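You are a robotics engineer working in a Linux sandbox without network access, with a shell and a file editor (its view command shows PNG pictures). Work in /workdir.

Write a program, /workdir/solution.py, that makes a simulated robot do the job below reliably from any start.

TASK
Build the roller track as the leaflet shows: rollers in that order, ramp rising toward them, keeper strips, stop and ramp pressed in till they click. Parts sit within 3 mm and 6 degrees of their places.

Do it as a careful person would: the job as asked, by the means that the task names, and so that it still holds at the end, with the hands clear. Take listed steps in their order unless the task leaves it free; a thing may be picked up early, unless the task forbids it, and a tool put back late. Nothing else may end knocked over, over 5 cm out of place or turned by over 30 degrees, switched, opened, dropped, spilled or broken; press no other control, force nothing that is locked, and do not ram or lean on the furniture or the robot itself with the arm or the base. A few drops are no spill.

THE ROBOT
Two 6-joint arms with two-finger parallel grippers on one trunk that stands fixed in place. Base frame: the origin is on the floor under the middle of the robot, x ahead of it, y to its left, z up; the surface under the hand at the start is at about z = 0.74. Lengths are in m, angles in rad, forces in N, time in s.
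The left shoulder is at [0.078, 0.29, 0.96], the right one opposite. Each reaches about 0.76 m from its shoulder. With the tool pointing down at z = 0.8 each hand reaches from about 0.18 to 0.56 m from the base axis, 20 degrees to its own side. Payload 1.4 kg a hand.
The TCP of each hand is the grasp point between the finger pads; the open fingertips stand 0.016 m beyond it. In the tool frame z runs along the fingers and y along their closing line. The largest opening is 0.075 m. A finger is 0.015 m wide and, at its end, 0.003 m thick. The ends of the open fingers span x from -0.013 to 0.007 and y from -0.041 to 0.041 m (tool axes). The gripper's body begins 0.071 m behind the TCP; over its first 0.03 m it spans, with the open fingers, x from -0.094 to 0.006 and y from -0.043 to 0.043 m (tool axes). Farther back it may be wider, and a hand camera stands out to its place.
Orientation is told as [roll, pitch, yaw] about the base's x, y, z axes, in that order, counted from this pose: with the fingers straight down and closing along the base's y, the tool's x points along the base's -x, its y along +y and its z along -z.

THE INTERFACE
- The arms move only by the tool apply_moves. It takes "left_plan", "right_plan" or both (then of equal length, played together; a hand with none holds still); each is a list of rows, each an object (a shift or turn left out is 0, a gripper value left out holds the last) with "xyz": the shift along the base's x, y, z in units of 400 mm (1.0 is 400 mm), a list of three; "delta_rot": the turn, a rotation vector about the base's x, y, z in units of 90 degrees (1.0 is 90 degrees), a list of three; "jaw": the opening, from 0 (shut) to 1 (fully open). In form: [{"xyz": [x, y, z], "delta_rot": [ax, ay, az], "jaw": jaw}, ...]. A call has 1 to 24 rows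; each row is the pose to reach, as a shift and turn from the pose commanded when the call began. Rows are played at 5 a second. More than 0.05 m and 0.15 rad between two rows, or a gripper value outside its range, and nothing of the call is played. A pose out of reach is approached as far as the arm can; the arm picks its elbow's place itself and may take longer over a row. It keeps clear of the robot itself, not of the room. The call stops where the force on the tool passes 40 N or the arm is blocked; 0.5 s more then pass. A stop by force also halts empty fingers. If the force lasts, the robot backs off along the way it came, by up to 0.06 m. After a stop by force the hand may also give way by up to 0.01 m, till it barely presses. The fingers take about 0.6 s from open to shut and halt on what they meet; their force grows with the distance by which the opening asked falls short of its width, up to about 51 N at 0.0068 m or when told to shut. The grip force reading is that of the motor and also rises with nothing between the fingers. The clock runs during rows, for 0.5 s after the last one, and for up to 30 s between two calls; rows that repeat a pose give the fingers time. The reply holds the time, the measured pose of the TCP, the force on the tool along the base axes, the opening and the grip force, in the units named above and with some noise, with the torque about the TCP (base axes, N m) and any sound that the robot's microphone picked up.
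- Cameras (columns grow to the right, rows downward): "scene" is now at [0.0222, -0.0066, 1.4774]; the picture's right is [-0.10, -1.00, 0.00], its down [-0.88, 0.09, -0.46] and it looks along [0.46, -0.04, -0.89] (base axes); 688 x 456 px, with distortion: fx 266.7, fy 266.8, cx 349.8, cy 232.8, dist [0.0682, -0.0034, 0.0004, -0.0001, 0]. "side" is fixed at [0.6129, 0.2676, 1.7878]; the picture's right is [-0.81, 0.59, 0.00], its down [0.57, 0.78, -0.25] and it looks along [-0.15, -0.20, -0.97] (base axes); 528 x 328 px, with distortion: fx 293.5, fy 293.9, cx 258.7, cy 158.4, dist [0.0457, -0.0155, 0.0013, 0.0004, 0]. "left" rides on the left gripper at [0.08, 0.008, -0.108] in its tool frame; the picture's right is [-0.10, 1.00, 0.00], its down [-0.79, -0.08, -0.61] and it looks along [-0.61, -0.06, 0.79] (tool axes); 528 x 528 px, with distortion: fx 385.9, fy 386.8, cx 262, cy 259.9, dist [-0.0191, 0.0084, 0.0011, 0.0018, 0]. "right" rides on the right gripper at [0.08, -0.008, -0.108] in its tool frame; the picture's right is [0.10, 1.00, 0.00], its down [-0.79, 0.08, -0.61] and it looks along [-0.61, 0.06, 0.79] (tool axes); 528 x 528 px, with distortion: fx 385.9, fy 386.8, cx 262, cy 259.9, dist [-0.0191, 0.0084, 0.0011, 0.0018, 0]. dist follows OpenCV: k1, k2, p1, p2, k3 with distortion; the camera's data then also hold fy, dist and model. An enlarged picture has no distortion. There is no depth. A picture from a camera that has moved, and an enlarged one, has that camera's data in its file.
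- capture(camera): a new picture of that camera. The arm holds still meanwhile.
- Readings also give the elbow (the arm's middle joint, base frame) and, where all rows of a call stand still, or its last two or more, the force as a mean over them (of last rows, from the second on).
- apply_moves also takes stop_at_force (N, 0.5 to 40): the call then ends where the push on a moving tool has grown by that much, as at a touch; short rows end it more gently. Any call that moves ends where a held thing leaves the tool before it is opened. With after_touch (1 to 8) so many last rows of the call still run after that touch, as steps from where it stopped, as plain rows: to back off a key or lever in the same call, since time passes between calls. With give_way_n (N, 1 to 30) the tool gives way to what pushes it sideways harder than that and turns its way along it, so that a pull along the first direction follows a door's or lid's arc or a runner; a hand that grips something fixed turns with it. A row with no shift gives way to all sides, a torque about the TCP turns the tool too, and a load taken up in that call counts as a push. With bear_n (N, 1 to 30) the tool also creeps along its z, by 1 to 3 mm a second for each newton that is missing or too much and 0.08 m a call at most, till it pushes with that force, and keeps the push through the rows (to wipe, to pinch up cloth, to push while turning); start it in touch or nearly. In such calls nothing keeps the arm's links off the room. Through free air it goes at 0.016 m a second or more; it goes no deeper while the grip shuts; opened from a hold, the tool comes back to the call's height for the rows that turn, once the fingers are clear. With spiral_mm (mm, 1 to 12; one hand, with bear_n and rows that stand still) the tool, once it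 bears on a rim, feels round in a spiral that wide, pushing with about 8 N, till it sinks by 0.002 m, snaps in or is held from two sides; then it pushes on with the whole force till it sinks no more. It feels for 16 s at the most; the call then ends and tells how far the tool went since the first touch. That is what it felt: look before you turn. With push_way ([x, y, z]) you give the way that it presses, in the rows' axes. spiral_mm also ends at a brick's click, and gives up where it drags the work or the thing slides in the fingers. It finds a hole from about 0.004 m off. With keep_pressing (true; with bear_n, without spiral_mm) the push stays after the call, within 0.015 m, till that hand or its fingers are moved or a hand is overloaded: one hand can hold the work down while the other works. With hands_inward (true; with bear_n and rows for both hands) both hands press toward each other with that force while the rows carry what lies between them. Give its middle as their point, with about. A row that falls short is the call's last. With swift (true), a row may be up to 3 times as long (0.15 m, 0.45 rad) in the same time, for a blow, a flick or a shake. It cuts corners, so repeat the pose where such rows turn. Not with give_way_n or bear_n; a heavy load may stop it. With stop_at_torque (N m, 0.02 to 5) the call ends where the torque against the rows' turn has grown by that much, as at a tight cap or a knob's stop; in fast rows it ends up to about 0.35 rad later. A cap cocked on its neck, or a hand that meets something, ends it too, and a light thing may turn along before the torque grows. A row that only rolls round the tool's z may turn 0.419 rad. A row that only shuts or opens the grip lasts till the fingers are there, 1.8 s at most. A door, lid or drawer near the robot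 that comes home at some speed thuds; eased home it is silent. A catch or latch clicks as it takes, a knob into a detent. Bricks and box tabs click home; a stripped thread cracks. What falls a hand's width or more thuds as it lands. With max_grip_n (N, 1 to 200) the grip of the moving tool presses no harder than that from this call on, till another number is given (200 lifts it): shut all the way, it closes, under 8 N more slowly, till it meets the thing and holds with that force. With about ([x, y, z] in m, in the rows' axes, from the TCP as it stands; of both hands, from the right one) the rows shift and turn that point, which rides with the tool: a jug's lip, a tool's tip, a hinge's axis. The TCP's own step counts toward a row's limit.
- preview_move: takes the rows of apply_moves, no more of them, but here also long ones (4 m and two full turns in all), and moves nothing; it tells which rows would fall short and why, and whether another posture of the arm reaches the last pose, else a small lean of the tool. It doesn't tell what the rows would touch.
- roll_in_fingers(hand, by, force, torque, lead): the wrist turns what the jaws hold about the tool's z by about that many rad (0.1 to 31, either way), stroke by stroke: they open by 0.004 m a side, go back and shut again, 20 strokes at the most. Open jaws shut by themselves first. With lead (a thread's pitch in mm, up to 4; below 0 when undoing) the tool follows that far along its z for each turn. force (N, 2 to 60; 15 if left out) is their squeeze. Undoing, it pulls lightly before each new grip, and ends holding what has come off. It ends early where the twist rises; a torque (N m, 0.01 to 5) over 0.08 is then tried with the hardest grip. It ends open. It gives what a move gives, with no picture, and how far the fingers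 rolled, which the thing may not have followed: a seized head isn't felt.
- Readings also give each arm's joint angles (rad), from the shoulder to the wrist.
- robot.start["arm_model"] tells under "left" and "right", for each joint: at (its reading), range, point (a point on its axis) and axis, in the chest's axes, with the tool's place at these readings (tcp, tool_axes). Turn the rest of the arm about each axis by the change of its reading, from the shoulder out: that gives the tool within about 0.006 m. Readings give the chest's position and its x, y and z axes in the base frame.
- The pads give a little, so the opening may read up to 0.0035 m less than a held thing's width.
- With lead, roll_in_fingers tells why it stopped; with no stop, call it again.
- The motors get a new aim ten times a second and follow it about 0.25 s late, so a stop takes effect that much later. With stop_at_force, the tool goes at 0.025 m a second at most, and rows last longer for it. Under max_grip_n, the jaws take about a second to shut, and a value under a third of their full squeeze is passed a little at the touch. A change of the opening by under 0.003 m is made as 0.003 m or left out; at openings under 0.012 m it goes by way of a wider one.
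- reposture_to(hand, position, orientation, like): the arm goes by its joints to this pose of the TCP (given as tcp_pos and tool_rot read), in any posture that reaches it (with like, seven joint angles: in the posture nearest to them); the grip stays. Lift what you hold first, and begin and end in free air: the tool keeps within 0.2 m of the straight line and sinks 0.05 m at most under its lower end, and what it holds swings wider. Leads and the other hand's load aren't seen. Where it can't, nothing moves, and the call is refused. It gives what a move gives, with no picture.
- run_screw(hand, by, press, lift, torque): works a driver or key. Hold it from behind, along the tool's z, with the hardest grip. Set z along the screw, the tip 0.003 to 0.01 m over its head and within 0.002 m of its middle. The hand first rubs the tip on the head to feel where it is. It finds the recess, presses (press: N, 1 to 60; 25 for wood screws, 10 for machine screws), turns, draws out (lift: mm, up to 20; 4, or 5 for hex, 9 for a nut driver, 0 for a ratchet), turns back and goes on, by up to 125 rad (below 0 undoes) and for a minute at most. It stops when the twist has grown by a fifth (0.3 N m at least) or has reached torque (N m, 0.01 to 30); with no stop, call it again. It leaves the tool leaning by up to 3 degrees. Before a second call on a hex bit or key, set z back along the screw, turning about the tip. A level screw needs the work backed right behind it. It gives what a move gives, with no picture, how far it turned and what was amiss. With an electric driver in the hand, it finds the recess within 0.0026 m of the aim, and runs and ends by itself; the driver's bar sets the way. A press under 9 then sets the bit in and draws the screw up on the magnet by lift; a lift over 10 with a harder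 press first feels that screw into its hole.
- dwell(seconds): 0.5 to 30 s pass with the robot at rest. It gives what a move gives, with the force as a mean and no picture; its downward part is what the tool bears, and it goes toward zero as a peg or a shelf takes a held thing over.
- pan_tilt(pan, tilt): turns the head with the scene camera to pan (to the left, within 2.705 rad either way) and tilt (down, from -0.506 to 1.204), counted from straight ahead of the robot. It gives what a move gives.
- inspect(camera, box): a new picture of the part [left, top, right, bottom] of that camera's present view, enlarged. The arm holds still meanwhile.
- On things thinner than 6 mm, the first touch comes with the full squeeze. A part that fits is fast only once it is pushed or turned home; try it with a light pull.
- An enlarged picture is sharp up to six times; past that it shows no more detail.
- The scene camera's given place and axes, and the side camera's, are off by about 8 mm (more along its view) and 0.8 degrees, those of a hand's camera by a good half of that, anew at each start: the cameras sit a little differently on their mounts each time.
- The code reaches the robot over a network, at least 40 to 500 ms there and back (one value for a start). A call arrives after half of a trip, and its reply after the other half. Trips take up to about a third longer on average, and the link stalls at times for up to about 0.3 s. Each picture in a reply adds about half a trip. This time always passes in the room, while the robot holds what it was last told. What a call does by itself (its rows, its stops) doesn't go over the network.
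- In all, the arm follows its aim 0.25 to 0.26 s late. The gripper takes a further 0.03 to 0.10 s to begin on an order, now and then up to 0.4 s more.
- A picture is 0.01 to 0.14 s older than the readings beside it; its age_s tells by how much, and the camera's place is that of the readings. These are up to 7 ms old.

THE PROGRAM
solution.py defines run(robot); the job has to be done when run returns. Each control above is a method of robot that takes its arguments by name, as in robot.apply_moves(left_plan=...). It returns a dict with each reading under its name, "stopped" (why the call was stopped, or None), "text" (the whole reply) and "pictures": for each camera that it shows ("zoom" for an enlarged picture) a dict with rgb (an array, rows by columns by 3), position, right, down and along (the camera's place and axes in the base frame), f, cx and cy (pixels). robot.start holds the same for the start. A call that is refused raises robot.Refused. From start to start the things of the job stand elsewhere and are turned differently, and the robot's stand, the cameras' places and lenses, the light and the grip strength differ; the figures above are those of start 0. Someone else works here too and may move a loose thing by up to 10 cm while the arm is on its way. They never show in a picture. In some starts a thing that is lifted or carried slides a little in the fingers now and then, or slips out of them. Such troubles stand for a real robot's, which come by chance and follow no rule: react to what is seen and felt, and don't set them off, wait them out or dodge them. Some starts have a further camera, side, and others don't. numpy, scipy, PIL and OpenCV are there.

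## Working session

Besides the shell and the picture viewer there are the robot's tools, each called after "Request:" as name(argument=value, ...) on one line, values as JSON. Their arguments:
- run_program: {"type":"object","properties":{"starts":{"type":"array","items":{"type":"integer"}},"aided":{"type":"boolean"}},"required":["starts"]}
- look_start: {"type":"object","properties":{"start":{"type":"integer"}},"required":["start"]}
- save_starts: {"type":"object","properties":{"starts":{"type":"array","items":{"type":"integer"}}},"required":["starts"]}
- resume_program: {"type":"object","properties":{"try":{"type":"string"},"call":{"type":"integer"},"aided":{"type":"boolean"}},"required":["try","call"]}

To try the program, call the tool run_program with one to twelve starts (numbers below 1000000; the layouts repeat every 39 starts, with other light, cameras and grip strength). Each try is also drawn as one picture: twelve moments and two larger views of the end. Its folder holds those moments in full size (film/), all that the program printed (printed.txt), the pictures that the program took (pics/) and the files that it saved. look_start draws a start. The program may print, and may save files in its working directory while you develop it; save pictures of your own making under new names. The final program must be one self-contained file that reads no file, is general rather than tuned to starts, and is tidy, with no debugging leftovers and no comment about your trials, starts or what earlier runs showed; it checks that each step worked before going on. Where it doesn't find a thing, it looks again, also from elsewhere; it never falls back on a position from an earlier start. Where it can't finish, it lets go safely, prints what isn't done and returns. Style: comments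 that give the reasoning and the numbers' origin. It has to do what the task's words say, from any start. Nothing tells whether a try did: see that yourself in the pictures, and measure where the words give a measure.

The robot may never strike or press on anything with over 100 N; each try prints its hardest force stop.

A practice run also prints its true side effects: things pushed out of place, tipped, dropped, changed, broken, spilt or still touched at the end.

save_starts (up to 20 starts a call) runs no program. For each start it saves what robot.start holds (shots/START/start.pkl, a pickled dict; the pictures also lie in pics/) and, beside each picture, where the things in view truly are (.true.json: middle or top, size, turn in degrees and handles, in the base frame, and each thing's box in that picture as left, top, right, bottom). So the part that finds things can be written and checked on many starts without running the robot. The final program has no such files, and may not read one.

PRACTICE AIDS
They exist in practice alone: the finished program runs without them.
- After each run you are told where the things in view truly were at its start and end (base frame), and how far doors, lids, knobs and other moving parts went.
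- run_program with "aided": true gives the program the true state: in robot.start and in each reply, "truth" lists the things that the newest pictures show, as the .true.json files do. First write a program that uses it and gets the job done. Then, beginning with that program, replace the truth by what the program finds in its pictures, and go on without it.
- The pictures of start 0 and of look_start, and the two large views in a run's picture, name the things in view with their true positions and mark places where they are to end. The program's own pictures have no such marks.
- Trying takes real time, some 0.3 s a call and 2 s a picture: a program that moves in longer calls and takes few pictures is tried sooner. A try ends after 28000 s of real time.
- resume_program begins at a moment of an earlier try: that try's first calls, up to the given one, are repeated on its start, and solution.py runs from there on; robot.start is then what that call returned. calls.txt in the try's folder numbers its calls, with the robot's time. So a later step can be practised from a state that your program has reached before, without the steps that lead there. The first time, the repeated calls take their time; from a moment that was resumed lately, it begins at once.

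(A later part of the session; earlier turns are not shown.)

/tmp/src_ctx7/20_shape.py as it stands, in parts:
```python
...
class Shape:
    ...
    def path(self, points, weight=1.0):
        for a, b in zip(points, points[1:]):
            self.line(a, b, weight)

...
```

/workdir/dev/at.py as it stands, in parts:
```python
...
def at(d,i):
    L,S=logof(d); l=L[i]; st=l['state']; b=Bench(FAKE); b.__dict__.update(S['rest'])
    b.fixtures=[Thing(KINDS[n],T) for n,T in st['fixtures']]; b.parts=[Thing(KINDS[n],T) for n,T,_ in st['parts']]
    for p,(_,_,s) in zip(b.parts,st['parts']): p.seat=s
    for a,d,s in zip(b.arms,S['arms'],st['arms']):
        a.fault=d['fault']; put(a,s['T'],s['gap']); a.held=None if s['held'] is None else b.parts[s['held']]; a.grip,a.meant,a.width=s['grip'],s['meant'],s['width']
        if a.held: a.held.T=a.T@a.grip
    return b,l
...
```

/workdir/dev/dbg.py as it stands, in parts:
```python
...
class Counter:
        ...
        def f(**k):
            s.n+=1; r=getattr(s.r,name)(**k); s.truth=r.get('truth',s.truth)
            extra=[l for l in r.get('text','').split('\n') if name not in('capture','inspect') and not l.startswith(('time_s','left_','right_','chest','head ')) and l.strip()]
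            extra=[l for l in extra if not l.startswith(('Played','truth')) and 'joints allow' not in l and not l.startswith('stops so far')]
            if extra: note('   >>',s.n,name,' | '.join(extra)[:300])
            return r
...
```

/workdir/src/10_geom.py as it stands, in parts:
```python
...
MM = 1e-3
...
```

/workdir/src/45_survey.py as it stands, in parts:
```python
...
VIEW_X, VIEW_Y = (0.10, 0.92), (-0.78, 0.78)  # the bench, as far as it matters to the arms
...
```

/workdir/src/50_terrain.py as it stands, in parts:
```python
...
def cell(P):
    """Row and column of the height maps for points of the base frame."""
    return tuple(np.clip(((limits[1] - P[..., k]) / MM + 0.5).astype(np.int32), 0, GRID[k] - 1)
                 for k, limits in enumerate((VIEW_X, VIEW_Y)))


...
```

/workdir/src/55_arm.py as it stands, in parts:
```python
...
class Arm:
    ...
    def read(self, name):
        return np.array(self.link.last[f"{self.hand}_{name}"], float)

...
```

```bash
cd /workdir; sed -n 120,142p runs/041_start34/notes.txt | cut -c1-200; echo ...; sed -n 440,470p runs/041_start34/notes.txt | cut -c1-200; echo ...; sed -n 600,775p runs/041_start34/notes.txt | cut -c1-180
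```

```text
 sits red roller [0.65] [-0.2 -0.6  0.1 -0.1  0.  -0.6]
   #37 sits call 204
SEATED red roller t 423 [([0.514, 0.074, 0.765], 90.0, 17)] [([0.516, -0.056, 0.756], -89.0, 0)]
pick blue roller right cost 1.4 [ 0.533 -0.031  0.765] w40 tip[ 4  0 11] dir[-0.34  0.   -0.94] lean0
  settle right 0 [-0.3 -0.6 -1.2] 0.09
 loose blue roller [0.56] 0.56 [-0.   1.4  2.7] [-0.9  2.2 -1.2] up 88.6
   #38 loose call 212
  settle right 0 [-0.  -0.3 -0.1] 0.18
 down [-0.   0.2 -0.7] [1.6 0.1 1.3] open 60
 gap 39.0 of 40.0 force 56
 held 0.70 gap 39.0 [-0.5  0.1 -0.6  0.2  0.   0. ]
   #39 held call 218
next goal cost 0.0 [ 0.537 -0.239  0.765]
  settle right 0 [0.5 0.1 1.7] 0.24
 held 0.81 gap 39.0 [ 0.  -0.1  0.2 -0.1 -0.   0. ]
   #40 held call 222
 channel 0.87 [-0.7  0.2 -0.1  0.3 -0.  -0. ]
   >> 223 apply_moves stopped in row 11 (right hand): the held thing left the tool; the commanded pose is now the measured one
TROUBLE stopped in row 11 (right hand): the held thing left the tool; the commanded pose is now the measured one
 regained [ 0.1  0.2  0.5  0.   0.1 -0.1]
 channel again [0.83 0.82 0.67 0.67] [ 0.4 -0.4  0.   0.   0.   0. ]
 review [('red*', 0.73), ('kee', 0.73), ('kee', 0.76), ('kee', 0.79), ('kee', 0.61), ('blu+', 0.74), ('red', 0.78), ('whi', 0.82), ('whi', 0.78), ('whi', 0.76), ('whi', 0.74), ('whi', 0.61), ('sto', 0
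   #41 view call 237
...
   pulled [-50.  56.   0.] [ 2.9 -0.4  1.6]
 channel again [0.79 0.79 0.56 0.59] [ 0.4 -0.9  0.  -0.   0.  -0.1]
 review [('red*', 0.73), ('blu*', 0.74), ('red*', 0.78), ('whi*', 0.78), ('whi*', 0.75), ('whi*', 0.73), ('whi*', 0.64), ('whi*', 0.56), ('kee*', 0.76), ('kee*', 0.79), ('kee', 0.75), ('kee+', 0.6), (
   #96 view call 641
 drag depth 0 75 3.4
drag keeper strip left [0.65  0.413 0.764] [ 0.28  0.2  -0.94] [-0.049  0.049  0.   ]
  settle left 0 [-0.7 -0.2 -0.8] 0.34
 loose keeper strip [0.88 0.57 0.89 0.89] 0.89 [-1.5  0.  -0.4] [ 1.4 -0.6 -0.5] up 7.6
   #97 loose call 646
   pulled [-41.  53.   0.] [ 2.4 -1.7  1.4]
   pulled [-45.  57.   0.] [ 3.2 -1.1  2.1]
 channel again [0.79 0.79 0.55 0.59] [ 0.4 -0.9  0.  -0.  -0.  -0.1]
 review [('red*', 0.73), ('blu*', 0.74), ('red*', 0.78), ('whi*', 0.78), ('whi*', 0.75), ('whi*', 0.73), ('whi*', 0.64), ('whi*', 0.56), ('kee*', 0.76), ('kee*', 0.79), ('kee', 0.74), ('kee', 0.58), (
   #98 view call 662
pick keeper strip left cost 7.7 [0.64  0.382 0.745] w38 tip[40 -3 19] dir[ 0. -1.  0.] lean0
  settle left 0 [-1.2 -0.2 -0.7] 0.39
 loose keeper strip [0.79 0.34 0.71 0.88] 0.88 [0.3 0.5 0.4] [ 8.7  6.4 -4.6] up 7.6
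   #99 loose call 667
TROUBLE no way to take the keeper strip
 channel again [0.79 0.79 0.56 0.58] [ 0.4 -0.9  0.  -0.   0.  -0.1]
 review [('red*', 0.73), ('blu*', 0.74), ('red*', 0.78), ('whi*', 0.78), ('whi*', 0.75), ('whi*', 0.73), ('whi*', 0.64), ('whi*', 0.56), ('kee*', 0.76), ('kee*', 0.79), ('kee', 0.74), ('kee', 0.62), (
   #100 view call 680
 drag depth 0 75 13.8
drag keeper strip right [ 0.748 -0.297  0.761] [ 0.64  0.   -0.77] [-0.049  0.049  0.   ]
  settle right 1 [3.2 0.6 5.4] 0.95
 loose keeper strip [0.82 0.4  0.82 0.84] 0.84 [0.2 0.1 0. ] [ 0.7 -2.  -2.7] up 7.2
   #101 loose call 686
   pulled [-46.  52.   3.] [ 3.1 -1.   1.5]
 channel again [0.78 0.79 0.56 0.59] [ 0.4 -1.   0.  -0.   0.  -0.1]
 review [('red*', 0.73), ('blu*', 0.74), ('red*', 0.78), ('whi*', 0.78), ('whi*', 0.75), ('whi*', 0.73), ('whi*', 0.64), ('whi*', 0.56), ('kee*', 0.76), ('kee*', 0.79), ('kee+', 0.73), ('kee', 0.62), 
   #102 view call 701
...
   pulled [ 8.  9. -8.] [-5.4  0.4  1.7]
   pulled [15. 16. -7.] [-3.4  0.   2.4]
   pulled [17. 19. -7.] [-5.2  0.5  3. ]
 channel again [0.78 0.78 0.58 0.55] [ 1.  -0.5  0.   0.   0.   0. ]
 review [('red*', 0.73), ('blu*', 0.74), ('red*', 0.78), ('whi*', 0.78), ('whi*', 0.75), ('whi*', 0.73), ('whi*', 0.64), ('whi*', 0.56), ('kee*', 0.76), ('kee*', 0.79), ('kee', 0.6
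   #123 view call 924
 drag depth 0 62 3.1
drag keeper strip left [0.561 0.115 0.795] [ 0.34  0.03 -0.94] [0.018 0.018 0.   ]
  settle left 1 [-0.5  0.9 -0.3] 0.29
 loose keeper strip [0.73 0.69 0.64] 0.73 [-0.2 -1.2 -2.3] [-5.2 -0.6  0.7] up 88.4
   #124 loose call 930
   pulled [ 19.  22. -13.] [-2.1  1.8 -0.1]
 channel again [0.78 0.78 0.59 0.55] [ 1.  -0.5  0.   0.   0.  -0. ]
 review [('red*', 0.73), ('blu*', 0.74), ('red*', 0.78), ('whi*', 0.78), ('whi*', 0.75), ('whi*', 0.73), ('whi*', 0.64), ('whi*', 0.56), ('kee*', 0.76), ('kee*', 0.79), ('kee', 0.6
   #125 view call 944
pick keeper strip right cost 21.2 [0.565 0.027 0.764] w8 tip[80 -1 34] dir[ 0.    0.91 -0.42] lean0
  settle right 0 [1.5 0.8 1.9] 0.32
 loose keeper strip [0.86 0.41 0.85] 0.86 [0.1 0.3 0.5] [-0.8 -2.4  0.3] up 85.2
   #126 loose call 949
  settle right 2 [ 0.5 -0.  -0.2] 0.41
 down [ 7.1  2.9 18.9] [-5.8 -3.4  6.5] open 28
TROUBLE the fingers met something beside the keeper strip
 channel again [0.77 0.77 0.57 0.57] [-1.   7.5  0.  -0.  -0.   1. ]
 review [('red*', 0.73), ('blu*', 0.74), ('red*', 0.78), ('whi*', 0.78), ('whi*', 0.75), ('whi*', 0.73), ('whi*', 0.64), ('whi*', 0.56), ('kee*', 0.76), ('kee*', 0.79), ('kee', 0.6
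   #127 view call 967
pick keeper strip right cost 9.8 [0.573 0.03  0.762] w13 tip[-52   0  32] dir[ 0.17 -0.   -0.98] lean10
  settle right 0 [1.4 0.7 4.5] 0.41
 loose keeper strip [0.85 0.54 0.83] 0.85 [-3.4 -0.3 -1.5] [-3.4 -2.3  0.2] up 83.5
   #128 loose call 972
  settle right 2 [ 0.6 -0.6  0.7] 0.28
 down [0.4 1.4 5.1] [1.6 1.3 3.4] open 34
 gap 12.1 of 13.2 force 56
 held 0.74 gap 12.1 [-1.6 -0.1  0.3  0.2  0.8  0.3]
   #129 held call 980
next goal cost 0.2 [ 0.573 -0.156  0.748]
  settle right 0 [-0.2  0.8  1. ] 0.21
 held 0.74 gap 12.1 [-0.4 -0.1 -2.5 -0.2  2.7 -0.3]
   #130 held call 984
 channel 0.80 [-0.2 -0.   0.3 -0.2 -0.3  0.2]
  settle right 0 [-0.  -0.3 -0.1] 0.25
 held 0.77 gap 12.1 [ 0.5 -0.  -1.   0.   0.6 -0.1]
   #131 held call 986
 channel 0.80 [-0.   0.3  0.1 -0.1 -0.3 -0.2]
  settle right 2 [-5.6 -0.5 -1.2] 2.21
   wall [-0.8  1.3 -1.1] [ 3.4 -0.2 -1. ]
   low [ 2.   0.3 -1.4] [ 3.  -0.3  0.6]
   slide 5 [ 0.2  0.9 -1.2] [ 4.8 -0.3 -0.8]
   slide 1 [ 1.4 -0.1  1.7] [-3.3 -2.1 -0.3]
   slide -3 [4.9 0.  1.8] [-3.  -2.2  0.2]
   level [3.4 1.1 4.7] [ 3.7 -1.   0.6]
inserted 0
 channel 0.80 [ 2.2 -0.2  0.6 -0.  -0.2 -0.2]
 sits keeper strip [0.85 0.51] [-0.3 -0.6  1.6 -1.6  0.3 -0. ]
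   #132 sits call 1000
SEATED keeper strip t 2288 [([0.554, -0.157, 0.763], -88.0, 0)] [([0.524, -0.054, 0.756], -88.0, 0)]
press keeper strip right 0.1 [ 0.14 -0.02 -0.99]
  settle right 0 [-0.9 -1.2 -2.5] 0.19
 channel 0.69 [-2.4  0.1 -0.2  1.  -0.   0. ]
  settle right 1 [-0.2  0.2 -0.8] 0.25
   touch [ 0.7  0.5 -0.4] [0.8 0.1 3.5]
   press 11 [-2.7  0.9 -3.8] [-0.3 -1.4 12.8]
   press 18 [-5.3  0.7 -7.4] [ 2.   1.3 22.8]
   >> 1012 apply_moves heard: snap
   press 24 [ -7.3  -0.1 -13.5] [ 3.1 -0.2 27.1]
pressed True -0.4 [([0.555, -0.157, 0.762], -88.0, 0)]
 drag depth 0 69 5.9
drag keeper strip left [0.672 0.308 0.758] [ 0.34  0.   -0.94] [-0.   0.1  0. ]
  settle left 1 [ 0.7 -0.7  2.4] 0.40
 loose keeper strip [0.97 0.66 0.95 0.94] 0.94 [-0.1 -0.4 -0.1] [ 1.  -8.   1.1] up 7.9
   #133 loose call 1023
   pulled [ 6. 99.  0.] [-3.8 -2.   3.5]
 channel again [0.78 0.78 0.57 0.56] [ 0.5 -0.7  0.  -0.   0.   0.1]
 review [('red*', 0.73), ('blu*', 0.74), ('red*', 0.78), ('whi*', 0.78), ('whi*', 0.75), ('whi*', 0.73), ('whi*', 0.64), ('whi*', 0.56), ('kee*', 0.76), ('kee*', 0.79), ('kee*', 0.
   #134 view call 1038
 drag depth 0 114 3.1
drag keeper strip left [0.611 0.544 0.763] [ 0.31  0.14 -0.94] [-0.042 -0.017  0.   ]
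  settle left 0 [ 0.5  0.1 -1.4] 0.24
 loose keeper strip [0.87 0.49 0.87 0.87] 0.87 [-1.1 -0.4 -0.4] [1.5 0.8 0.5] up 7.6
   #135 loose call 1043
   pulled [-36. -16.  -1.] [2.1 2.4 2.8]
   pulled [-44. -19.  -1.] [2.3 1.9 1.7]
 channel again [0.78 0.78 0.56 0.56] [ 0.5 -0.7  0.   0.   0.   0.1]
 review [('red*', 0.73), ('blu*', 0.74), ('red*', 0.78), ('whi*', 0.78), ('whi*', 0.75), ('whi*', 0.73), ('whi*', 0.64), ('whi*', 0.56), ('kee*', 0.76), ('kee*', 0.79), ('kee*', 0.
   #136 view call 1057
pick keeper strip left cost 14.0 [0.632 0.466 0.745] w38 tip[40 -3 19] dir[ 0. -1.  0.] lean0
  settle left 0 [ 0.3 -0.5  0.2] 0.24
 loose keeper strip [0.85 0.49 0.83 0.9 ] 0.90 [ 0.4  0.3 -3.6] [ 2.5  7.6 -3.5] up 7.7
   #137 loose call 1062
pick keeper strip left cost 16.5 [0.635 0.474 0.742] w38 tip[40  2 19] dir[-0.26 -0.97  0.  ] lean0
  settle left 0 [0.5 0.2 0.1] 0.18
 loose keeper strip [0.77 0.41 0.77 0.77] 0.77 [ 0.5  0.3 -0. ] [ 0.2 -0.4 -1.3] up 7.8
   #138 loose call 1066
  settle left 2 [-0.1  0.1 -0.6] 0.13
 down [-0.5  1.   3.3] [-0.2  0.4  5.6] open 58
 gap 36.5 of 38.0 force 55
 held 0.62 gap 36.5 [-0.2 -0.2  0.5  1.4 -0.4 -0.8]
   #139 held call 1074
next air cost 14.0 [0.384 0.007 0.87 ]
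to right w13 tip[-52   0  32] dir[ 0.34 -0.   -0.94] lean0
  settle left 0 [ 3.  -2.6  7.4] 1.46
 held 0.64 gap 36.4 [ 0.9  0.2 -1.3  1.5  0.4  0.9]
   #140 held call 1079
  settle right 0 [0.7 0.4 2.2] 0.40
 held 0.65 gap 36.4 [ 0.4  0.1 -0.5  0.   0.1  0.1]
   #141 held call 1084
 offered 0.34 [-0.9 -2.4  0.2 -0.5 -3.4 -0.9]
   #142 offered call 1085
  settle right 1 [ 0.6 -0.1  0.4] 0.16
 in [ 0.3 -0.2 -0.6]
 gap 12.0 of 13.2 force 56
 held 0.63 gap 12.0 [ 0.7 -0.5  1.2 -0.1  0.8 -0.1]
   #143 held call 1096
next air cost 24.6 [0.315 0.013 0.874]
to left w8 tip[ 0  2 34] dir[ 0.   -0.97 -0.26] lean0
   >> 1099 apply_moves heard: thud, thud | stopped in row 15 (right hand): the held thing left the tool; the commanded pose is now the measured one
TROUBLE stopped in row 15 (right hand): the held thing left the tool; the commanded pose is now the measured one
   >> 1100 apply_moves heard: thud
 regained [-0.4  0.4  0.  -0.  -0.1 -0.1]
 channel again [0.78 0.78 0.57 0.56] [ 0.5 -0.7  0.  -0.   0.   0.1]
 review [('red*', 0.73), ('blu*', 0.74), ('red*', 0.78), ('whi*', 0.78), ('whi*', 0.75), ('whi*', 0.73), ('whi*', 0.64), ('whi*', 0.56), ('kee*', 0.76), ('kee*', 0.79), ('kee*', 0.
   #144 view call 1111
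 search left 0.24 0.45 []
   #145 search call 1114
 search left 0.24 0.15 []
   #146 search call 1117
 search left 0.4 0.45 []
   #147 search call 1120
 search left 0.4 0.15 []
   #148 search call 1123
 search left 0.58 0.45 []
   #149 search call 1126
 search left 0.58 0.15 []
   #150 search call 1129
 search right 0.24 0.45 []
   #151 search call 1135
 search right 0.24 0.15 []
   #152 search call 1138
 search right 0.4 0.45 []
   #153 search call 1141
 search right 0.4 0.15 []
   #154 search call 1144
 search right 0.58 0.45 []
   #155 search call 1147
 search right 0.58 0.15 []
   #156 search call 1150
TROUBLE a part is missing
 channel again [0.78 0.78 0.56 0.56] [ 0.5 -0.7  0.  -0.   0.   0.1]
 review [('red*', 0.73), ('blu*', 0.74), ('red*', 0.78), ('whi*', 0.78), ('whi*', 0.75), ('whi*', 0.73), ('whi*', 0.64), ('whi*', 0.56), ('kee*', 0.76), ('kee*', 0.79), ('kee*', 0.
   #157 view call 1161
 search left 0.24 0.45 []
   #158 search call 1164
 search left 0.24 0.15 []
   #159 search call 1167
 search left 0.4 0.45 []
   #160 search call 1170
 search left 0.4 0.15 []
   #161 search call 1173
 search left 0.58 0.45 []
   #162 search call 1176
 search left 0.58 0.15 []
   #163 search call 1179
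 search right 0.24 0.45 []
   #164 search call 1185
 search right 0.24 0.15 []
   #165 search call 1188
 search right 0.4 0.45 []
   #166 search call 1191
 search right 0.4 0.15 []
   #167 search call 1194
 search right 0.58 0.45 []
   #168 search call 1197
 search right 0.58 0.15 []
   #169 search call 1200
TROUBLE a part is missing
 channel again [0.78 0.78 0.57 0.56] [ 0.5 -0.7  0.   0.  -0.   0.1]
 review [('red*', 0.73), ('blu*', 0.74), ('red*', 0.78), ('whi*', 0.78), ('whi*', 0.75), ('whi*', 0.73), ('whi*', 0.64), ('whi*', 0.56), ('kee*', 0.76), ('kee*', 0.79), ('kee*', 0.
```

```bash
cd /workdir; ls runs/041_start34 runs/041_start34/film | head -50; cat dev/multi.py | head -30; python3 dev/multi.py 041 34:136 34:143 34:144 34:140
```

```text
runs/041_start34:
calls.txt
cp_cal.pkl
cp_step0.pkl
cp_step1.pkl
film
film.png
log.pkl
notes.txt
pics
printed.txt
solution.py

runs/041_start34/film:
00_0s.png
01_177s.png
02_738s.png
03_1304s.png
04_1926s.png
05_2321s.png
06_3029s.png
07_3628s.png
08_4025s.png
09_4325s.png
10_4725s.png
11_5025s.png
# multi.py run start:idx ... : kept pictures of several tries with their items
exec(open('/workdir/dev/lib.py').read())
import functools
@functools.lru_cache(1)
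def L(s): return pickle.load(open('/workdir/runs/%s_start%s/log.pkl'%(sys.argv[1],s),'rb'))['log']
ims=[]
for a in sys.argv[2:]:
    s,i=a.split(':'); l=L(s)[int(i)]; p=unkeep(l); items=[(KINDS[n].shape,inv(p.at)@T) for n,T in l.get('items',[])][:1 if l['tag']!='view' else None]; hid=[]
    if l.get('mount') is not None: g=make_gripper(l['gap']); del g.planes[-1]; hid=[(g,inv(l['mount']),0)]
    ims.append(overlay(p,items,hid,scale=400/p.size[0],gam=.75,step=5)[:330])
mont(ims,4,'/tmp/m.png',None,sys.argv[2:])
```

View /tmp/m.png

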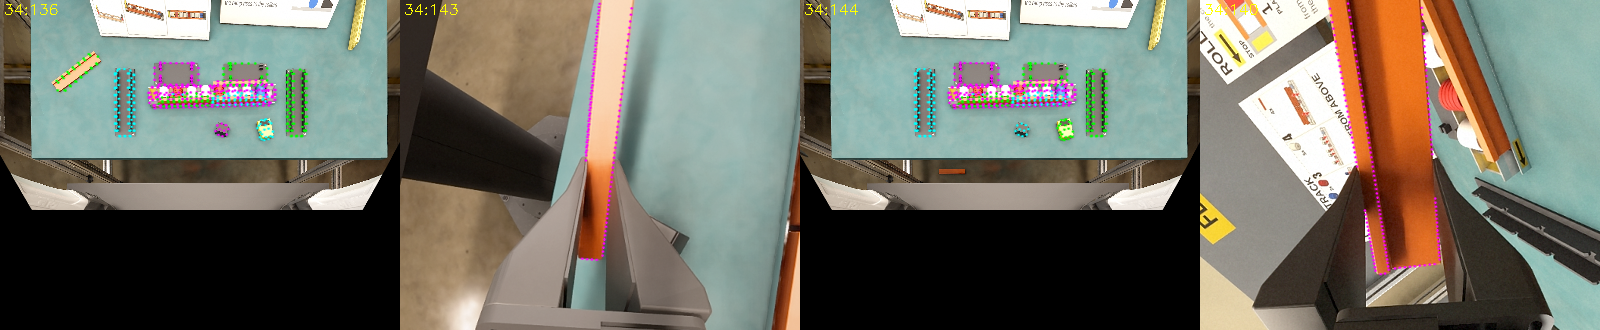

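```bash
cd /workdir; cat dev/at.py; cat dev/dbg.py; cat dev/x_run.py; cat dev/t_job.py; cat src/50_terrain.py
```

```text
# exec: at(dir,idx) -> bench as it was at that kept picture (offline)
exec(open('/workdir/dev/lib.py').read())
import gzip,functools
NOTES=[]; LOG=[{}]
def note(*a): NOTES.append(' '.join(str(x) for x in a))
def keep(*a,**k): pass
def mmdeg(T): return np.round(log_pose(T)*([1e3]*3+[1/DEG]*3),1)
def describe(k,i):
    g=k if isinstance(k,Grasps) else GRASPS[k.shape]; H=g.held[i]; A=g.at[i]
    return 'w%.0f tip%s dir%s lean%.0f'%(g.width[i]*1e3,np.round(apply(H,[0,0,TIP])*1e3).astype(int),np.round(H[:3,2],2),apart(A,H)[1]/DEG)
class Fake:
    Refused=KeyError
    def __init__(s): s.start=dict(pickle.load(open('/workdir/shots/0/start.pkl','rb')))
FAKE=Fake()
@functools.lru_cache(2)
def logof(d): return pickle.load(open(d+'/log.pkl','rb'))['log'],pickle.load(gzip.open(d+'/cp_cal.pkl','rb'))
def put(a,T,gap):
    R=chain(a.hand,a.angles_for(T))[0]; L=a.link.last=dict(a.link.last)
    L[a.hand+'_tcp_pos']=R[:3,3]; L[a.hand+'_tool_rot']=Rotation.from_matrix(R[:3,:3]@DOWN.T).as_euler('xyz'); L[a.hand+'_finger_gap']=gap; a.aim=R
def at(d,i):
    L,S=logof(d); l=L[i]; st=l['state']; b=Bench(FAKE); b.__dict__.update(S['rest'])
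    b.fixtures=[Thing(KINDS[n],T) for n,T in st['fixtures']]; b.parts=[Thing(KINDS[n],T) for n,T,_ in st['parts']]
    for p,(_,_,s) in zip(b.parts,st['parts']): p.seat=s
    for a,d,s in zip(b.arms,S['arms'],st['arms']):
        a.fault=d['fault']; put(a,s['T'],s['gap']); a.held=None if s['held'] is None else b.parts[s['held']]; a.grip,a.meant,a.width=s['grip'],s['meant'],s['width']
        if a.held: a.held.T=a.T@a.grip
    return b,l
def sight(b,l):
    a=b.arms[HANDS.index(l['hand'])]; p=unkeep(l); a.look=lambda rows=None:p
    return Sight(b,a)
import pickle,traceback,time
np.set_printoptions(precision=4,suppress=True,linewidth=200)
LOG=[]; NOTES=[]; HOOK={}; CNT=[None]
KINDS={k.name:k for k in list(ROLLERS.values())+[KEEPER,CARTON_STOP,ENTRY_RAMP,TRACK,ROLLER_RACK,STRIP_HOLDER]}
def note(*a):
    NOTES.append(' '.join(str(x) for x in a)); open('notes.txt','a').write(NOTES[-1]+'\n')
def keep(tag,pic,arm=None,**k):
    if tag not in('cal',): note('   #%d'%len(LOG),tag,'call',CNT[0] and CNT[0].n)
    LOG.append(dict(tag=tag,rgb=cv2.imencode('.png',pic.rgb)[1],f=pic.f,c=pic.c,dist=pic.dist,at=pic.at,gap=arm and arm.gap,mount=arm and arm.mount,state=state(),hand=arm and arm.hand,truth=CNT[0] and CNT[0].truth,**k))
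def dump(**k): pickle.dump(dict(log=LOG,**k),open('log.pkl','wb'))
def mmdeg(T): return np.round(log_pose(T)*([1e3]*3+[1/DEG]*3),1)
def describe(k,i):
    g=k if isinstance(k,Grasps) else GRASPS[k.shape]; H=g.held[i]; A=g.at[i]
    return 'w%.0f tip%s dir%s lean%.0f'%(g.width[i]*1e3,np.round(apply(H,[0,0,TIP])*1e3).astype(int),np.round(H[:3,2],2),apart(A,H)[1]/DEG)
class Counter:
    def __init__(s,robot,n=0): s.r=robot; s.n=n; s.start=robot.start; s.Refused=robot.Refused; s.truth=None; CNT[0]=s
    def __getattr__(s,name):
        def f(**k):
            s.n+=1; r=getattr(s.r,name)(**k); s.truth=r.get('truth',s.truth)
            extra=[l for l in r.get('text','').split('\n') if name not in('capture','inspect') and not l.startswith(('time_s','left_','right_','chest','head ')) and l.strip()]
            extra=[l for l in extra if not l.startswith(('Played','truth')) and 'joints allow' not in l and not l.startswith('stops so far')]
            if extra: note('   >>',s.n,name,' | '.join(extra)[:300])
            return r
        return f
def checkpoint(b,tag):
    b.link.call('dwell',seconds=0.5); n=CNT[0].n
    pk=lambda t:(t.kind.name,t.T,t.score,{k:v for k,v in t.__dict__.items() if k not in('kind','shape','T','score')})
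    S=dict(n=n,arms=[dict({k:v for k,v in a.__dict__.items() if k not in('link','held')},held=b.parts.index(a.held) if a.held else None) for a in b.arms],
           fixtures=[pk(t) for t in b.fixtures],parts=[pk(t) for t in b.parts],rest={k:v for k,v in b.__dict__.items() if k not in('link','arms','fixtures','parts')})
    import gzip; pickle.dump(S,gzip.open('cp_%s.pkl'%tag,'wb',1)); note('CHECKPOINT',tag,'call',n,'t',b.link.last['time_s'])
def restore(robot,f):
    import gzip; S=pickle.load(gzip.open(f,'rb')); b=Bench(Counter(robot,S['n'])); b.__dict__.update(S['rest'])
    def un(t): x=Thing(KINDS[t[0]],t[1],t[2]); x.__dict__.update(t[3]); return x
    b.fixtures=[un(t) for t in S['fixtures']]; b.parts=[un(t) for t in S['parts']]
    for a,d in zip(b.arms,S['arms']): a.__dict__.update(d); a.lag=LAG.copy(); a.held=None if d['held'] is None else b.parts[d['held']]
    return b
def truth(name,near=None):
    T=[t for t in CNT[0].truth or [] if name in t['name']]
    if near is not None and T: T=[min(T,key=lambda t:norm(np.subtract(t['centre'],near)))]
    return [(t['centre'],t['yaw'],t['tilt']) for t in T]
_init=Bench.__init__
def _bi(b,robot): _init(b,robot); HOOK['b']=b
Bench.__init__=_bi
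def state():
    b=HOOK.get('b')
    return b and dict(fixtures=[(t.kind.name,t.T) for t in b.fixtures],parts=[(t.kind.name,t.T,t.seat) for t in b.parts],
        arms=[dict(T=a.T,gap=a.gap,mount=a.mount,held=b.parts.index(a.held) if a.held in b.parts else None,grip=a.grip,meant=a.meant,width=a.width) for a in b.arms])
_run=run
def run(robot):
    t0=time.time(); c=Counter(robot)
    try: _run(c)
    except Exception: note(traceback.format_exc()); print('CRASH')
    finally: print('troubles',sum(n.startswith('TROUBLE') for n in NOTES),'real %.0f cpu %.0f'%(time.time()-t0,time.process_time())); dump()
exec(open('/workdir/dev/offline.py').read())
note=lambda *a:None
def story(b,plan):
    p=plan.part; c,a,i=plan.first_step(); g=plan.grasps; out='%s %s %.1f: %s[%s]'%(p.kind.name[:6],np.round(p.middle[:2],2),c,a.hand[0],describe(p.kind,i))
    for _ in range(5):
        a.grip=inv(g.held[i]); a.width=g.width[i]; what,T,j=plan.next_stop(a); out+=' > %s'%what
        if what!='air': out+=' slant %.0f'%(np.arccos(-(T@g.held[i])[2,2])/DEG); break
        a,i=b.other(a),j; out+=' %s[%s]'%(a.hand[0],describe(p.kind,i))
    if c>LIM: print(out.replace(' lean0','').replace('  ',' '))
    return what,T
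LIM=float(sys.argv[1])
for s in map(int,sys.argv[2:]):
    job=Job(Fake(s)); b=job.bench=layout(s); t0=time.time(); print('== start',s)
    for step in STEPS:
        n=0
        while job.undone(step) and n<12:
            n+=1; ch=job.choices(step)
            try: plan=job.plan_for(ch)
            except Trouble as e: print('   FAIL',e); plan=None
            p,S=(plan.part,plan.seat) if plan else ch[0]; p.seat=None
            if isinstance(plan,Dragging):
                a,T,pull,end=plan.way; print('   DRAG %.1f'%plan.cost,p.kind.name,np.round(p.middle[:2],2),a.hand,np.round(T[:3,3],2),np.round(T[:3,2],2),np.round(pull,3)); p.trail=p.trail+[p.T]; p.T=end; continue
            if plan is None: pass
            elif isinstance(plan,Detour): print('   DETOUR',p.kind.name,np.round(p.middle[:2],2),'%.1f'%plan.first_step()[0],describe(p.kind,plan.first_step()[2]))
            else:
                what,T=story(b,plan)
                if what=='rest': p.T=T; continue
            p.seat=S; p.fast=True; b.move_channel(b.channel.T)
    print('   %.0f s'%(time.time()-t0),'UNDONE' if job.undone() else '')


# ---------------------------------------------------------------- room to move

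GRID = (round(np.ptp(VIEW_X) / MM), round(np.ptp(VIEW_Y) / MM))  # rows and columns, 1 mm each
MARGINS = np.array([0, 1, 2, 3, 5, 8]) * MM
TALL = 0.3  # the cards' and the folding rule's height


def cell(P):
    """Row and column of the height maps for points of the base frame."""
    return tuple(np.clip(((limits[1] - P[..., k]) / MM + 0.5).astype(np.int32), 0, GRID[k] - 1)
                 for k, limits in enumerate((VIEW_X, VIEW_Y)))


def raise_to(heights, shape, T):
    """Raises a height map to the top of a shape."""
    for V, E in zip(shape.corners, shape.planes):
        V, N = apply(T, V), E[:, :3] @ T[:3, :3].T
        d = E[:, 3] - N @ T[:3, 3]
        rows, cols = cell(V)
        r0, c0 = rows.min(), cols.min()
        patch = heights[r0:rows.max() + 1, c0:cols.max() + 1]
        corners = np.c_[cols - c0, rows - r0].astype(np.int32)
        r, c = np.nonzero(cv2.fillConvexPoly(np.zeros(patch.shape, np.uint8), cv2.convexHull(corners), 1))
        xy = np.c_[VIEW_X[1] - (r + r0) * MM, VIEW_Y[1] - (c + c0) * MM]
        roof = N[:, 2] > 0.2
        top = np.min(-(xy @ N[roof, :2].T + d[roof]) / N[roof, 2], axis=1, initial=V[:, 2].max())
        patch[r, c] = np.maximum(patch[r, c], top)
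    return heights


def on_grid(view, image):
    """An image that goes with a view from above, laid on the grid of the height maps."""
    u = np.array([[0, 0], [800, 0], [0, 800], [800, 800]], np.float32)
    cells = (np.array([VIEW_Y[1], VIEW_X[1]]) - view.ground(u, TABLE)[:, 1::-1]) / MM
    warp = cv2.getPerspectiveTransform(u, cells.astype(np.float32))
    return cv2.warpPerspective(image.astype(np.float32), warp, GRID[::-1], flags=cv2.INTER_NEAREST)


def tall_things(view, area, cards, things):
    """Height map of the cards, which lean back, and of whatever else stands on the far half of the mat."""
    paper = np.zeros_like(area)
    for card in cards:
        cv2.fillConvexPoly(paper, card, 1)
    other = cv2.morphologyEx((area & ~view.paint("mat") & ~cover(view, things, 8)).astype(np.uint8),
                             cv2.MORPH_OPEN, disc(7))
    other[round((VIEW_X[1] - 0.45) / MM):] = 0
    heights = np.maximum(other * TALL, np.minimum(4 * MM * cv2.distanceTransform(paper, cv2.DIST_L2, 3), TALL))
    heights = on_grid(view, heights)
    return np.where(heights > 0, heights + TABLE, 0).astype(np.float32)


class Terrain:
    """Heights of what is on the mat, grown by each of the MARGINS. A hand that is clear of a
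    height map is clear of it on the whole way straight down, too."""

    def __init__(self, tall, things):
        heights = tall.copy()
        for t in things:
            raise_to(heights, t.shape, t.T)
        self.maps = np.empty(GRID + MARGINS.shape, np.float32)
        for k, margin in enumerate(MARGINS.tolist()):
            self.maps[..., k] = cv2.dilate(heights, disc(2 * round(margin / MM) + 1)) + 0.6 * margin

    def room(self, P):
        """How many of the MARGINS each point keeps."""
        return (P[..., 2:] > self.maps[cell(P)]).sum(-1)

    def shortfall(self, P):
        """How far points must rise to be clear of the mat and of things, by the widest margin."""
        return float(np.max(np.maximum(self.maps[cell(P) + (-1,)], TABLE) - P[..., 2]))


def split_gripper():
    """The +y finger, from its pad's plane, and the hand without its fingers."""
    shut = make_gripper(0.0)
    rest, finger = Shape(), Shape()
    for V in shut.corners:
        (finger if V[:, 1].min() >= 0 else rest if V[:, 1].max() > 0 else Shape()).solid(V / MM)
    return finger.done(), rest.done()


ONE_FINGER, PALM = split_gripper()
FINE, ROUGH, BODY_POINTS = ONE_FINGER.skin(0.002), ONE_FINGER.skin(0.006), PALM.skin(0.012)
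FINGER_POINTS = np.vstack([FINE[FINE[:, 2] > 0.004], ROUGH[ROUGH[:, 2] <= 0.004]])  # dense near the tip


def finger_points(gap):
    one = FINGER_POINTS + np.multiply.outer(np.asarray(gap) / 2, [0, 1, 0])[..., None, :]
    return np.concatenate([one, one * [1, -1, 1]], -2)


def hand_points(gap):
    return np.vstack([finger_points(gap), BODY_POINTS])
```

```bash
cd /workdir; cat dev/offline.py; cat > dev/t_edge.py <<'E'
exec(open('/workdir/dev/at.py').read())
import glob,os
seen={}
for d in sorted(glob.glob('/workdir/runs/0[34]*_start*')):
    s=int(d.split('start')[1])
    if os.path.exists(d+'/cp_cal.pkl'): seen[s]=d
for s,d in sorted(seen.items()):
    S=pickle.load(gzip.open(d+'/cp_cal.pkl','rb')); m=S['rest']['mat']
    xs=[]
    for y in (0.4,0,-0.4):
        c=cell(np.array([0.4,y]))[1]; r=np.flatnonzero(m[:,c]); xs.append(VIEW_X[1]-r.max()*MM)
    r=cell(np.array([0.45,0]))[0]; c=np.flatnonzero(m[r]); 
    ch=S['fixtures'][0][1]
    print(s,np.round(xs,3),'y',np.round([VIEW_Y[1]-c.min()*MM,VIEW_Y[1]-c.max()*MM],2),'channel',np.round(ch[:2,3],3), 'racks',np.round([f[1][0,3] for f in S['fixtures'][1:]],2))
E
python3 dev/t_edge.py
```

```text
exec(open('/workdir/dev/layouts.py').read().split("if __name__")[0])
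import time
NM={'track channel':'channel','plain roller':'white roller','brake roller':'red roller','entry roller':'blue roller','keeper strip':'keeper strip','carton stop':'stop','entry ramp':'ramp'}
class Fake:
    Refused=KeyError
    def __init__(s,k): s.start=pickle.load(open(f'/workdir/shots/{k}/start.pkl','rb'))
def true_thing(t):
    k=KINDS[NM[t['name']]]; a=t['tilt']*DEG
    R=rot_z(t['yaw']*DEG)@{KEEPER:rot_x(a),CARTON_STOP:rot_y(a),ENTRY_RAMP:rot_y(-a)}.get(k,np.eye(3))
    return Thing(k,pose(R,t['centre']-R@k.middle))
def layout(s):
    b=Bench(Fake(s)); T=[true_thing(t) for t in things(s) if t['name'] in NM]; R=np.array([t.middle for t in T if t.kind.round]); x0=R[:,0].min()-.305; y0=(R[:,1].max()+R[:,1].min())/2
    b.fixtures=[t for t in T if t.kind is TRACK]+[Thing(k,shift(x0+x,y0+y*j,TABLE)) for k,x,y in((ROLLER_RACK,.404,.335),(STRIP_HOLDER,.515,.135)) for j in(1,-1)]
    b.parts=[t for t in T if t.kind is not TRACK]
    for p in b.parts:
        lo=apply(p.T,p.shape.hull)[:,2].min()-TABLE
        if lo<.0012: p.T=moved(p.T,-lo*UP)
    far=max(x0+.68,max(apply(p.T,p.shape.hull)[:,0].max() for p in b.parts)+.02); x=VIEW_X[1]-np.arange(GRID[0])*MM
    b.tall[:]=np.where(x>far,TABLE+np.minimum(4*(x-far),TALL),0)[:,None]; b.mat=np.zeros(GRID,bool); b.mat[(x>x0+.19)&(x<far),200:-200]=True
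    return b
def describe(k,i):
    g=GRASPS[k.shape]; H=g.held[i]; A=g.at[i]
    return 'w%.0f tip%s dir%s lean%.0f'%(g.width[i]*1e3,np.round(apply(H,[0,0,TIP])*1e3).astype(int),np.round(H[:3,2],2),apart(A,H)[1]/DEG)
0 [0.191 0.193 0.196] y [ 0.7  -0.69] channel [0.368 0.035] racks [0.4  0.41 0.52 0.52]
1 [0.296 0.296 0.297] y [ 0.64 -0.76] channel [ 0.463 -0.066] racks [0.51 0.51 0.62 0.62]
2 [0.243 0.242 0.24 ] y [ 0.65 -0.74] channel [ 0.452 -0.088] racks [0.45 0.45 0.56 0.57]
3 [0.241 0.238 0.236] y [ 0.74 -0.66] channel [0.452 0.022] racks [0.45 0.45 0.56 0.56]
4 [0.243 0.246 0.25 ] y [ 0.76 -0.64] channel [0.431 0.019] racks [0.46 0.46 0.57 0.57]
5 [0.194 0.196 0.198] y [ 0.65 -0.75] channel [ 0.403 -0.045] racks [0.41 0.41 0.52 0.52]
6 [0.237 0.238 0.239] y [ 0.75 -0.65] channel [0.44 0.05] racks [0.45 0.45 0.56 0.56]
7 [0.28  0.283 0.287] y [ 0.75 -0.65] channel [0.491 0.077] racks [0.49 0.5  0.61 0.61]
8 [0.166 0.166 0.164] y [ 0.75 -0.65] channel [0.347 0.049] racks [0.36 0.36 0.47 0.47]
9 [0.274 0.276 0.281] y [ 0.54 -0.78] channel [ 0.492 -0.185] racks [0.5  0.49 0.61 0.61]
10 [0.248 0.249 0.251] y [ 0.71 -0.69] channel [0.483 0.03 ] racks [0.47 0.47 0.58 0.58]
11 [0.187 0.194 0.201] y [ 0.66 -0.74] channel [ 0.402 -0.073] racks [0.41 0.4  0.52 0.52]
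12 [0.285 0.286 0.286] y [ 0.74 -0.65] channel [0.499 0.037] racks [0.5  0.5  0.61 0.61]
13 [0.19  0.198 0.205] y [ 0.6  -0.76] channel [ 0.382 -0.094] racks [0.42 0.41 0.52 0.53]
14 [0.247 0.247 0.246] y [ 0.69 -0.7 ] channel [ 0.468 -0.037] racks [0.46 0.46 0.57 0.57]
15 [0.192 0.196 0.202] y [ 0.6  -0.78] channel [ 0.4   -0.142] racks [0.42 0.41 0.52 0.52]
16 [0.19  0.187 0.184] y [ 0.64 -0.75] channel [ 0.385 -0.08 ] racks [0.4  0.4  0.51 0.51]
17 [0.204 0.199 0.195] y [ 0.54 -0.78] channel [ 0.387 -0.153] racks [0.41 0.41 0.52 0.52]
18 [0.192 0.199 0.206] y [ 0.7 -0.7] channel [ 0.401 -0.014] racks [0.41 0.42 0.53 0.52]
19 [0.175 0.18  0.185] y [ 0.6  -0.75] channel [ 0.375 -0.077] racks [0.4  0.39 0.51 0.5 ]
20 [0.231 0.236 0.241] y [ 0.76 -0.64] channel [0.38  0.039] racks [0.44 0.45 0.56 0.56]
21 [0.195 0.195 0.196] y [ 0.64 -0.76] channel [ 0.394 -0.087] racks [0.41 0.41 0.52 0.52]
22 [0.205 0.205 0.204] y [ 0.64 -0.76] channel [ 0.409 -0.057] racks [0.42 0.42 0.53 0.53]
23 [0.28  0.282 0.282] y [ 0.7  -0.69] channel [0.459 0.025] racks [0.5  0.5  0.61 0.61]
24 [0.236 0.242 0.249] y [ 0.75 -0.65] channel [0.444 0.051] racks [0.45 0.46 0.56 0.57]
25 [0.2   0.196 0.194] y [ 0.69 -0.7 ] channel [0.381 0.012] racks [0.41 0.41 0.52 0.52]
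26 [0.194 0.191 0.187] y [ 0.75 -0.64] channel [0.414 0.014] racks [0.41 0.4  0.52 0.52]
27 [0.188 0.188 0.188] y [ 0.7 -0.7] channel [ 0.391 -0.001] racks [0.4  0.4  0.51 0.51]
28 [0.21  0.209 0.209] y [ 0.74 -0.65] channel [0.412 0.047] racks [0.42 0.42 0.53 0.53]
29 [0.288 0.288 0.289] y [ 0.61 -0.78] channel [ 0.488 -0.142] racks [0.5  0.5  0.61 0.61]
30 [0.246 0.245 0.243] y [ 0.69 -0.7 ] channel [ 0.435 -0.01 ] racks [0.46 0.46 0.57 0.57]
31 [0.179 0.184 0.187] y [ 0.61 -0.78] channel [ 0.389 -0.113] racks [0.4  0.4  0.51 0.51]
32 [0.279 0.278 0.277] y [ 0.6  -0.76] channel [ 0.458 -0.074] racks [0.5  0.5  0.61 0.61]
33 [0.191 0.191 0.193] y [ 0.65 -0.75] channel [ 0.373 -0.065] racks [0.41 0.41 0.52 0.52]
34 [0.307 0.309 0.311] y [ 0.64 -0.75] channel [ 0.533 -0.057] racks [0.52 0.52 0.63 0.63]
35 [0.242 0.242 0.243] y [ 0.55 -0.76] channel [ 0.439 -0.108] racks [0.46 0.46 0.57 0.57]
36 [0.277 0.282 0.288] y [ 0.55 -0.76] channel [ 0.49  -0.146] racks [0.5  0.5  0.61 0.61]
38 [0.251 0.255 0.261] y [ 0.55 -0.78] channel [ 0.417 -0.151] racks [0.47 0.47 0.58 0.58]
```

```bash
cd /workdir; cat dev/ctx.sh; W=170 dev/ctx.sh runs/041_start34 "doesn't click" 32 3 | grep -v '#'
```

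```text
#!/bin/bash
# ctx.sh dir pattern before [after] [nth]
n=$(grep -nE "$2" $1/notes.txt | sed -n "${5:-1}p" | cut -d: -f1); sed -n "$((n-$3)),$((n+${4:-0}))p" $1/notes.txt | sed -e 's/  */ /g; s/\[ /[/g' | cut -c1-${W:-190}
SEATED keeper strip t 1809 [([0.543, 0.022, 0.768], -89.0, 4)] [([0.516, -0.056, 0.756], -89.0, 0)]
press keeper strip left 0.2 [0.12 -0.06 -0.99]
 settle left 0 [3.1 -1. 10.7] 1.09
 channel 0.66 [2.2 -1.7 -0.6 0. 0.3 -0.2]
 settle left 3 [0.4 0.3 0.1] 0.24
 touch [1.2 -1. 3.6] [1.4 -0.8 5.7]
 press 11 [-2.7 -0.1 -0.4] [0. -0.1 14.5]
 press 18 [-4.8 0.3 -4.4] [2.3 -1. 22.7]
 >> 817 apply_moves stopped in row 3 (left hand): the arm was blocked (hand on something outside); the commanded pose is now the measured one
 press 24 [0.2 -1.1 3.5] [-2.7 0.5 3.9]
pressed False 3.6 [([0.543, 0.022, 0.768], -89.0, 4)]
press keeper strip right 0.4 [0.24 0.14 -0.96]
 regained [-0.1 -0.3 0.2 -0. 0.1 0. ]
 settle right 0 [-1.1 0.1 -1.8] 0.43
 channel 0.55 [0.6 -1.2 -0.7 0.2 -0.3 -0. ]
 settle right 1 [0.3 -0.2 0.5] 0.17
 touch [3.5 1.6 5.4] [-0.2 -0.2 3.8]
 press 11 [-0. 1.5 1.5] [1.1 -1.6 14.2]
 >> 832 apply_moves stopped in row 3 (right hand): the arm was blocked (hand on something outside); the commanded pose is now the measured one
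 press 18 [6.7 1.7 5.7] [1.2 0.2 1.3]
pressed False 5.4 [([0.543, 0.022, 0.768], -89.0, 4)]
press keeper strip left 0.1 [0.14 0.01 -0.99]
 regained [-0.4 0.3 0.2 -0. 0. -0.1]
 settle left 0 [0.1 0.8 -1.7] 0.24
 channel 0.67 [-0.9 1.4 -0.6 -0. 0.2 -0. ]
 settle left 1 [-0.1 0.1 -0.2] 0.13
 touch [1.1 -0.5 0. ] [2.7 1. 5.3]
 press 11 [-2.6 0.3 -3.6] [3.7 -0.9 15.3]
 press 18 [-5.7 0.6 -7.6] [3.4 -0.6 22. ]
 >> 848 apply_moves stopped in row 3 (left hand): the arm was blocked (hand on something outside); the commanded pose is now the measured one
 press 25 [1.6 -0.4 -0.2] [-1.3 1.1 4.3]
pressed False 0.0 [([0.543, 0.022, 0.768], -89.0, 4)]
TROUBLE the keeper strip doesn't click
 regained [-0.1 -0.4 0.2 0. -0. 0.1]
 channel again [0.77 0.77 0.58 0.55] [0.9 -0.5 0. 0. 0. 0. ]
 review [('red*', 0.73), ('blu*', 0.74), ('red*', 0.78), ('whi*', 0.78), ('whi*', 0.75), ('whi*', 0.73), ('whi*', 0.64), ('whi*', 0.56), ('kee*', 0.76), ('kee*', 0.79), (
```

```bash
cd /workdir; grep -n -B5 -A1 TROUBLE runs/041_start7/notes.txt | grep -v '#' | cut -c1-170
```

```text
515-  settle right 1 [2.6 1.4 2.9] 0.43
516- held 0.78 gap 11.9 [-0.4  0.1  1.2 -0.1  0.3  0.1]
518- channel 0.73 [-0.7  0.   1.   0.3 -0.  -0.1]
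519-  settle right 2 [19.6 11.3  3.8] 0.31
520:TROUBLE the hand doesn't get to its place
521-   low travel 0.5 1.23
--
526-  settle right 1 [0.1 1.6 0.6] 0.10
527- held 0.75 gap 11.9 [-0.1  0.1  0.9  0.2 -1.  -0.1]
529- channel 0.72 [-0.2 -0.3  0.5  0.2 -0.1  0.1]
530-  settle right 2 [19.4 10.   2.6] 0.81
531:TROUBLE the hand doesn't get to its place
532-   low travel 0.5 1.21
--
552-  settle right 1 [1.5 0.3 3.8] 0.48
553- held 0.78 gap 12.0 [ 0.3  0.1  0.5  0.  -0.3 -0.1]
555- channel 0.76 [ 0.4 -0.   1.2  0.3  0.2 -0.4]
556-  settle right 2 [16.8  9.   0.6] 0.19
557:TROUBLE the hand doesn't get to its place
558- channel again [0.76 0.76 0.56 0.52] [ 1.  -0.8  0.  -0.   0.   0.2]
--
572- channel 0.75 [0.1 0.  0.3 0.3 0.2 0. ]
573-  settle right 2 [ 1.8  1.5 -2.3] 0.41
574-   wall [-2.3  5.7  0.4] [ 5.   1.3 -1.3]
575-   low [-6.   8.9  5.6] [1.6 0.4 0.2]
576-  settle right 1 [ -4.6  -3.1 -18.6] 1.81
577:TROUBLE the hand doesn't get to its place
578- channel again [0.76 0.76 0.56 0.53] [ 0.9 -0.2  0.  -0.   0.   0.2]
--
678- loose stop [-0.34 -0.28 -0.33] -0.28 [   1.5   -3.7 -178.3] [-0.9 -3.   0.3] up -1.4
680-  settle right 0 [ 0.1  0.1 -1. ] 0.18
681- loose stop [-0.63 -0.4  -0.42] -0.40 [  -2.4    1.5 -177.2] [-4.4 -1.5 -0.8] up -0.9
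683:TROUBLE the stop is not where it was
684- channel again [0.76 0.76 0.57 0.53] [ 0.8  0.3  0.   0.  -0.  -0.1]
```

```bash
cd /workdir; grep -n -B9 -A2 TROUBLE runs/041_start35/notes.txt | grep -v '#' | cut -c1-190
```

```text
79- sits blue roller [0.75] [ 0.4 -0.5  0.6 -0.   0.  -0.3]
81-pick blue roller right cost 0.8 [0.457 0.019 0.765] w40 tip[ 2  0 11] dir[-0.17  0.   -0.98] lean0
82-  settle right 0 [ 1.2 -0.5 -0.9] 0.35
83- loose blue roller [0.56] 0.56 [-0.3 -2.3 -1.7] [-0.3  2.8 -0.1] up 87.7
85-  settle right 1 [-0.4 -0.3  0.7] 0.22
86- down [-0.5  0.  -1.9] [ 2.8  0.4 -0.1] open 60
87-   >> 165 apply_moves stopped in row 1 (right hand): the force on the tool passed its limit at 40 N (the readings are from after the stop); the commanded pose is now the measured one
88:TROUBLE stopped in row 1 (right hand): the force on the tool passed its limit at 40 N (the readings are from after the stop); the commanded pose is now the measured one
89- regained [-0.3  0.3  0.3 -0.1 -0.1 -0.1]
90- channel again [0.79 0.79 0.65 0.67] [-1.4 -0.5  0.   0.  -0.  -0.1]
--
449- held 0.63 gap 11.9 [-0.2  0.1  1.3  0.1 -1.4  0.2]
451-next goal cost 0.6 [ 0.482 -0.011  0.748]
452-  settle left 0 [ 0.1 -0.2  1.4] 0.63
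453- held 0.84 gap 11.9 [ 0.1  0.1 -0.  -0.1  0.2  0. ]
455- channel 0.77 [ 0.6 -0.7 -0.   0.2 -0.1 -0.2]
456-   eased off
457-  settle left 2 [-21.7  13.5  -1.6] 5.92
458:TROUBLE the hand doesn't get to its place
459-   >> 643 apply_moves left hand out of reach, approached as far as the arm can: row 2 (row 2: joint 4 at its end (1 is at the shoulder); short by 0.031 m and 0.105 rad)
460:TROUBLE a pose is out of reach
461- channel again [0.75 0.75 0.52 0.52] [-1.  -0.3  0.   0.   0.   0.1]
462- review [('blu*', 0.82), ('red*', 0.71), ('red*', 0.69), ('whi*', 0.84), ('whi*', 0.84), ('whi*', 0.8), ('whi*', 0.76), ('whi*', 0.73), ('kee*', 0.74), ('kee*', 0.87), ('kee*', 0.9), ('k
464-next goal cost 6.6 [ 0.481 -0.011  0.748]
465-   >> 655 apply_moves left hand out of reach, approached as far as the arm can: row 1 (row 1: joint 4 at its end (1 is at the shoulder); short by 0.004 m and 0.017 rad)
466:TROUBLE a pose is out of reach
467- channel again [0.75 0.75 0.52 0.52] [-1.  -0.3  0.  -0.  -0.   0.1]
468- review [('blu*', 0.82), ('red*', 0.71), ('red*', 0.69), ('whi*', 0.84), ('whi*', 0.84), ('whi*', 0.8), ('whi*', 0.76), ('whi*', 0.73), ('kee*', 0.74), ('kee*', 0.87), ('kee*', 0.9), ('k
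--
525- loose stop [0.72 0.33] 0.72 [0.1 0.2 0.2] [-0.6  0.1  0.3] up -1.8
527-  settle right 3 [-0.  -0.   0.2] 0.13
528- down [-0.1  0.   0.1] [0.8 0.9 0.4] open 70
529- gap 49.1 of 50.0 force 58
530- held 0.56 gap 49.1 [ 0.4 -0.  -0.7  0.3 -0.1 -0. ]
532-next rest cost 12.0 [ 0.317 -0.414  0.752]
533-   >> 766 apply_moves stopped in row 10 (right hand): the force on the tool passed its limit at 40 N (the readings are from after the stop); the commanded pose is now the measured one
534:TROUBLE stopped in row 10 (right hand): the force on the tool passed its limit at 40 N (the readings are from after the stop); the commanded pose is now the measured one
535- channel again [0.76 0.76 0.56 0.54] [ 1.7 -1.   0.   0.  -0.   0. ]
536- review [('blu*', 0.82), ('red*', 0.71), ('red*', 0.69), ('whi*', 0.84), ('whi*', 0.84), ('whi*', 0.8), ('whi*', 0.76), ('whi*', 0.73), ('kee*', 0.74), ('kee*', 0.87), ('kee*', 0.9), ('k
```

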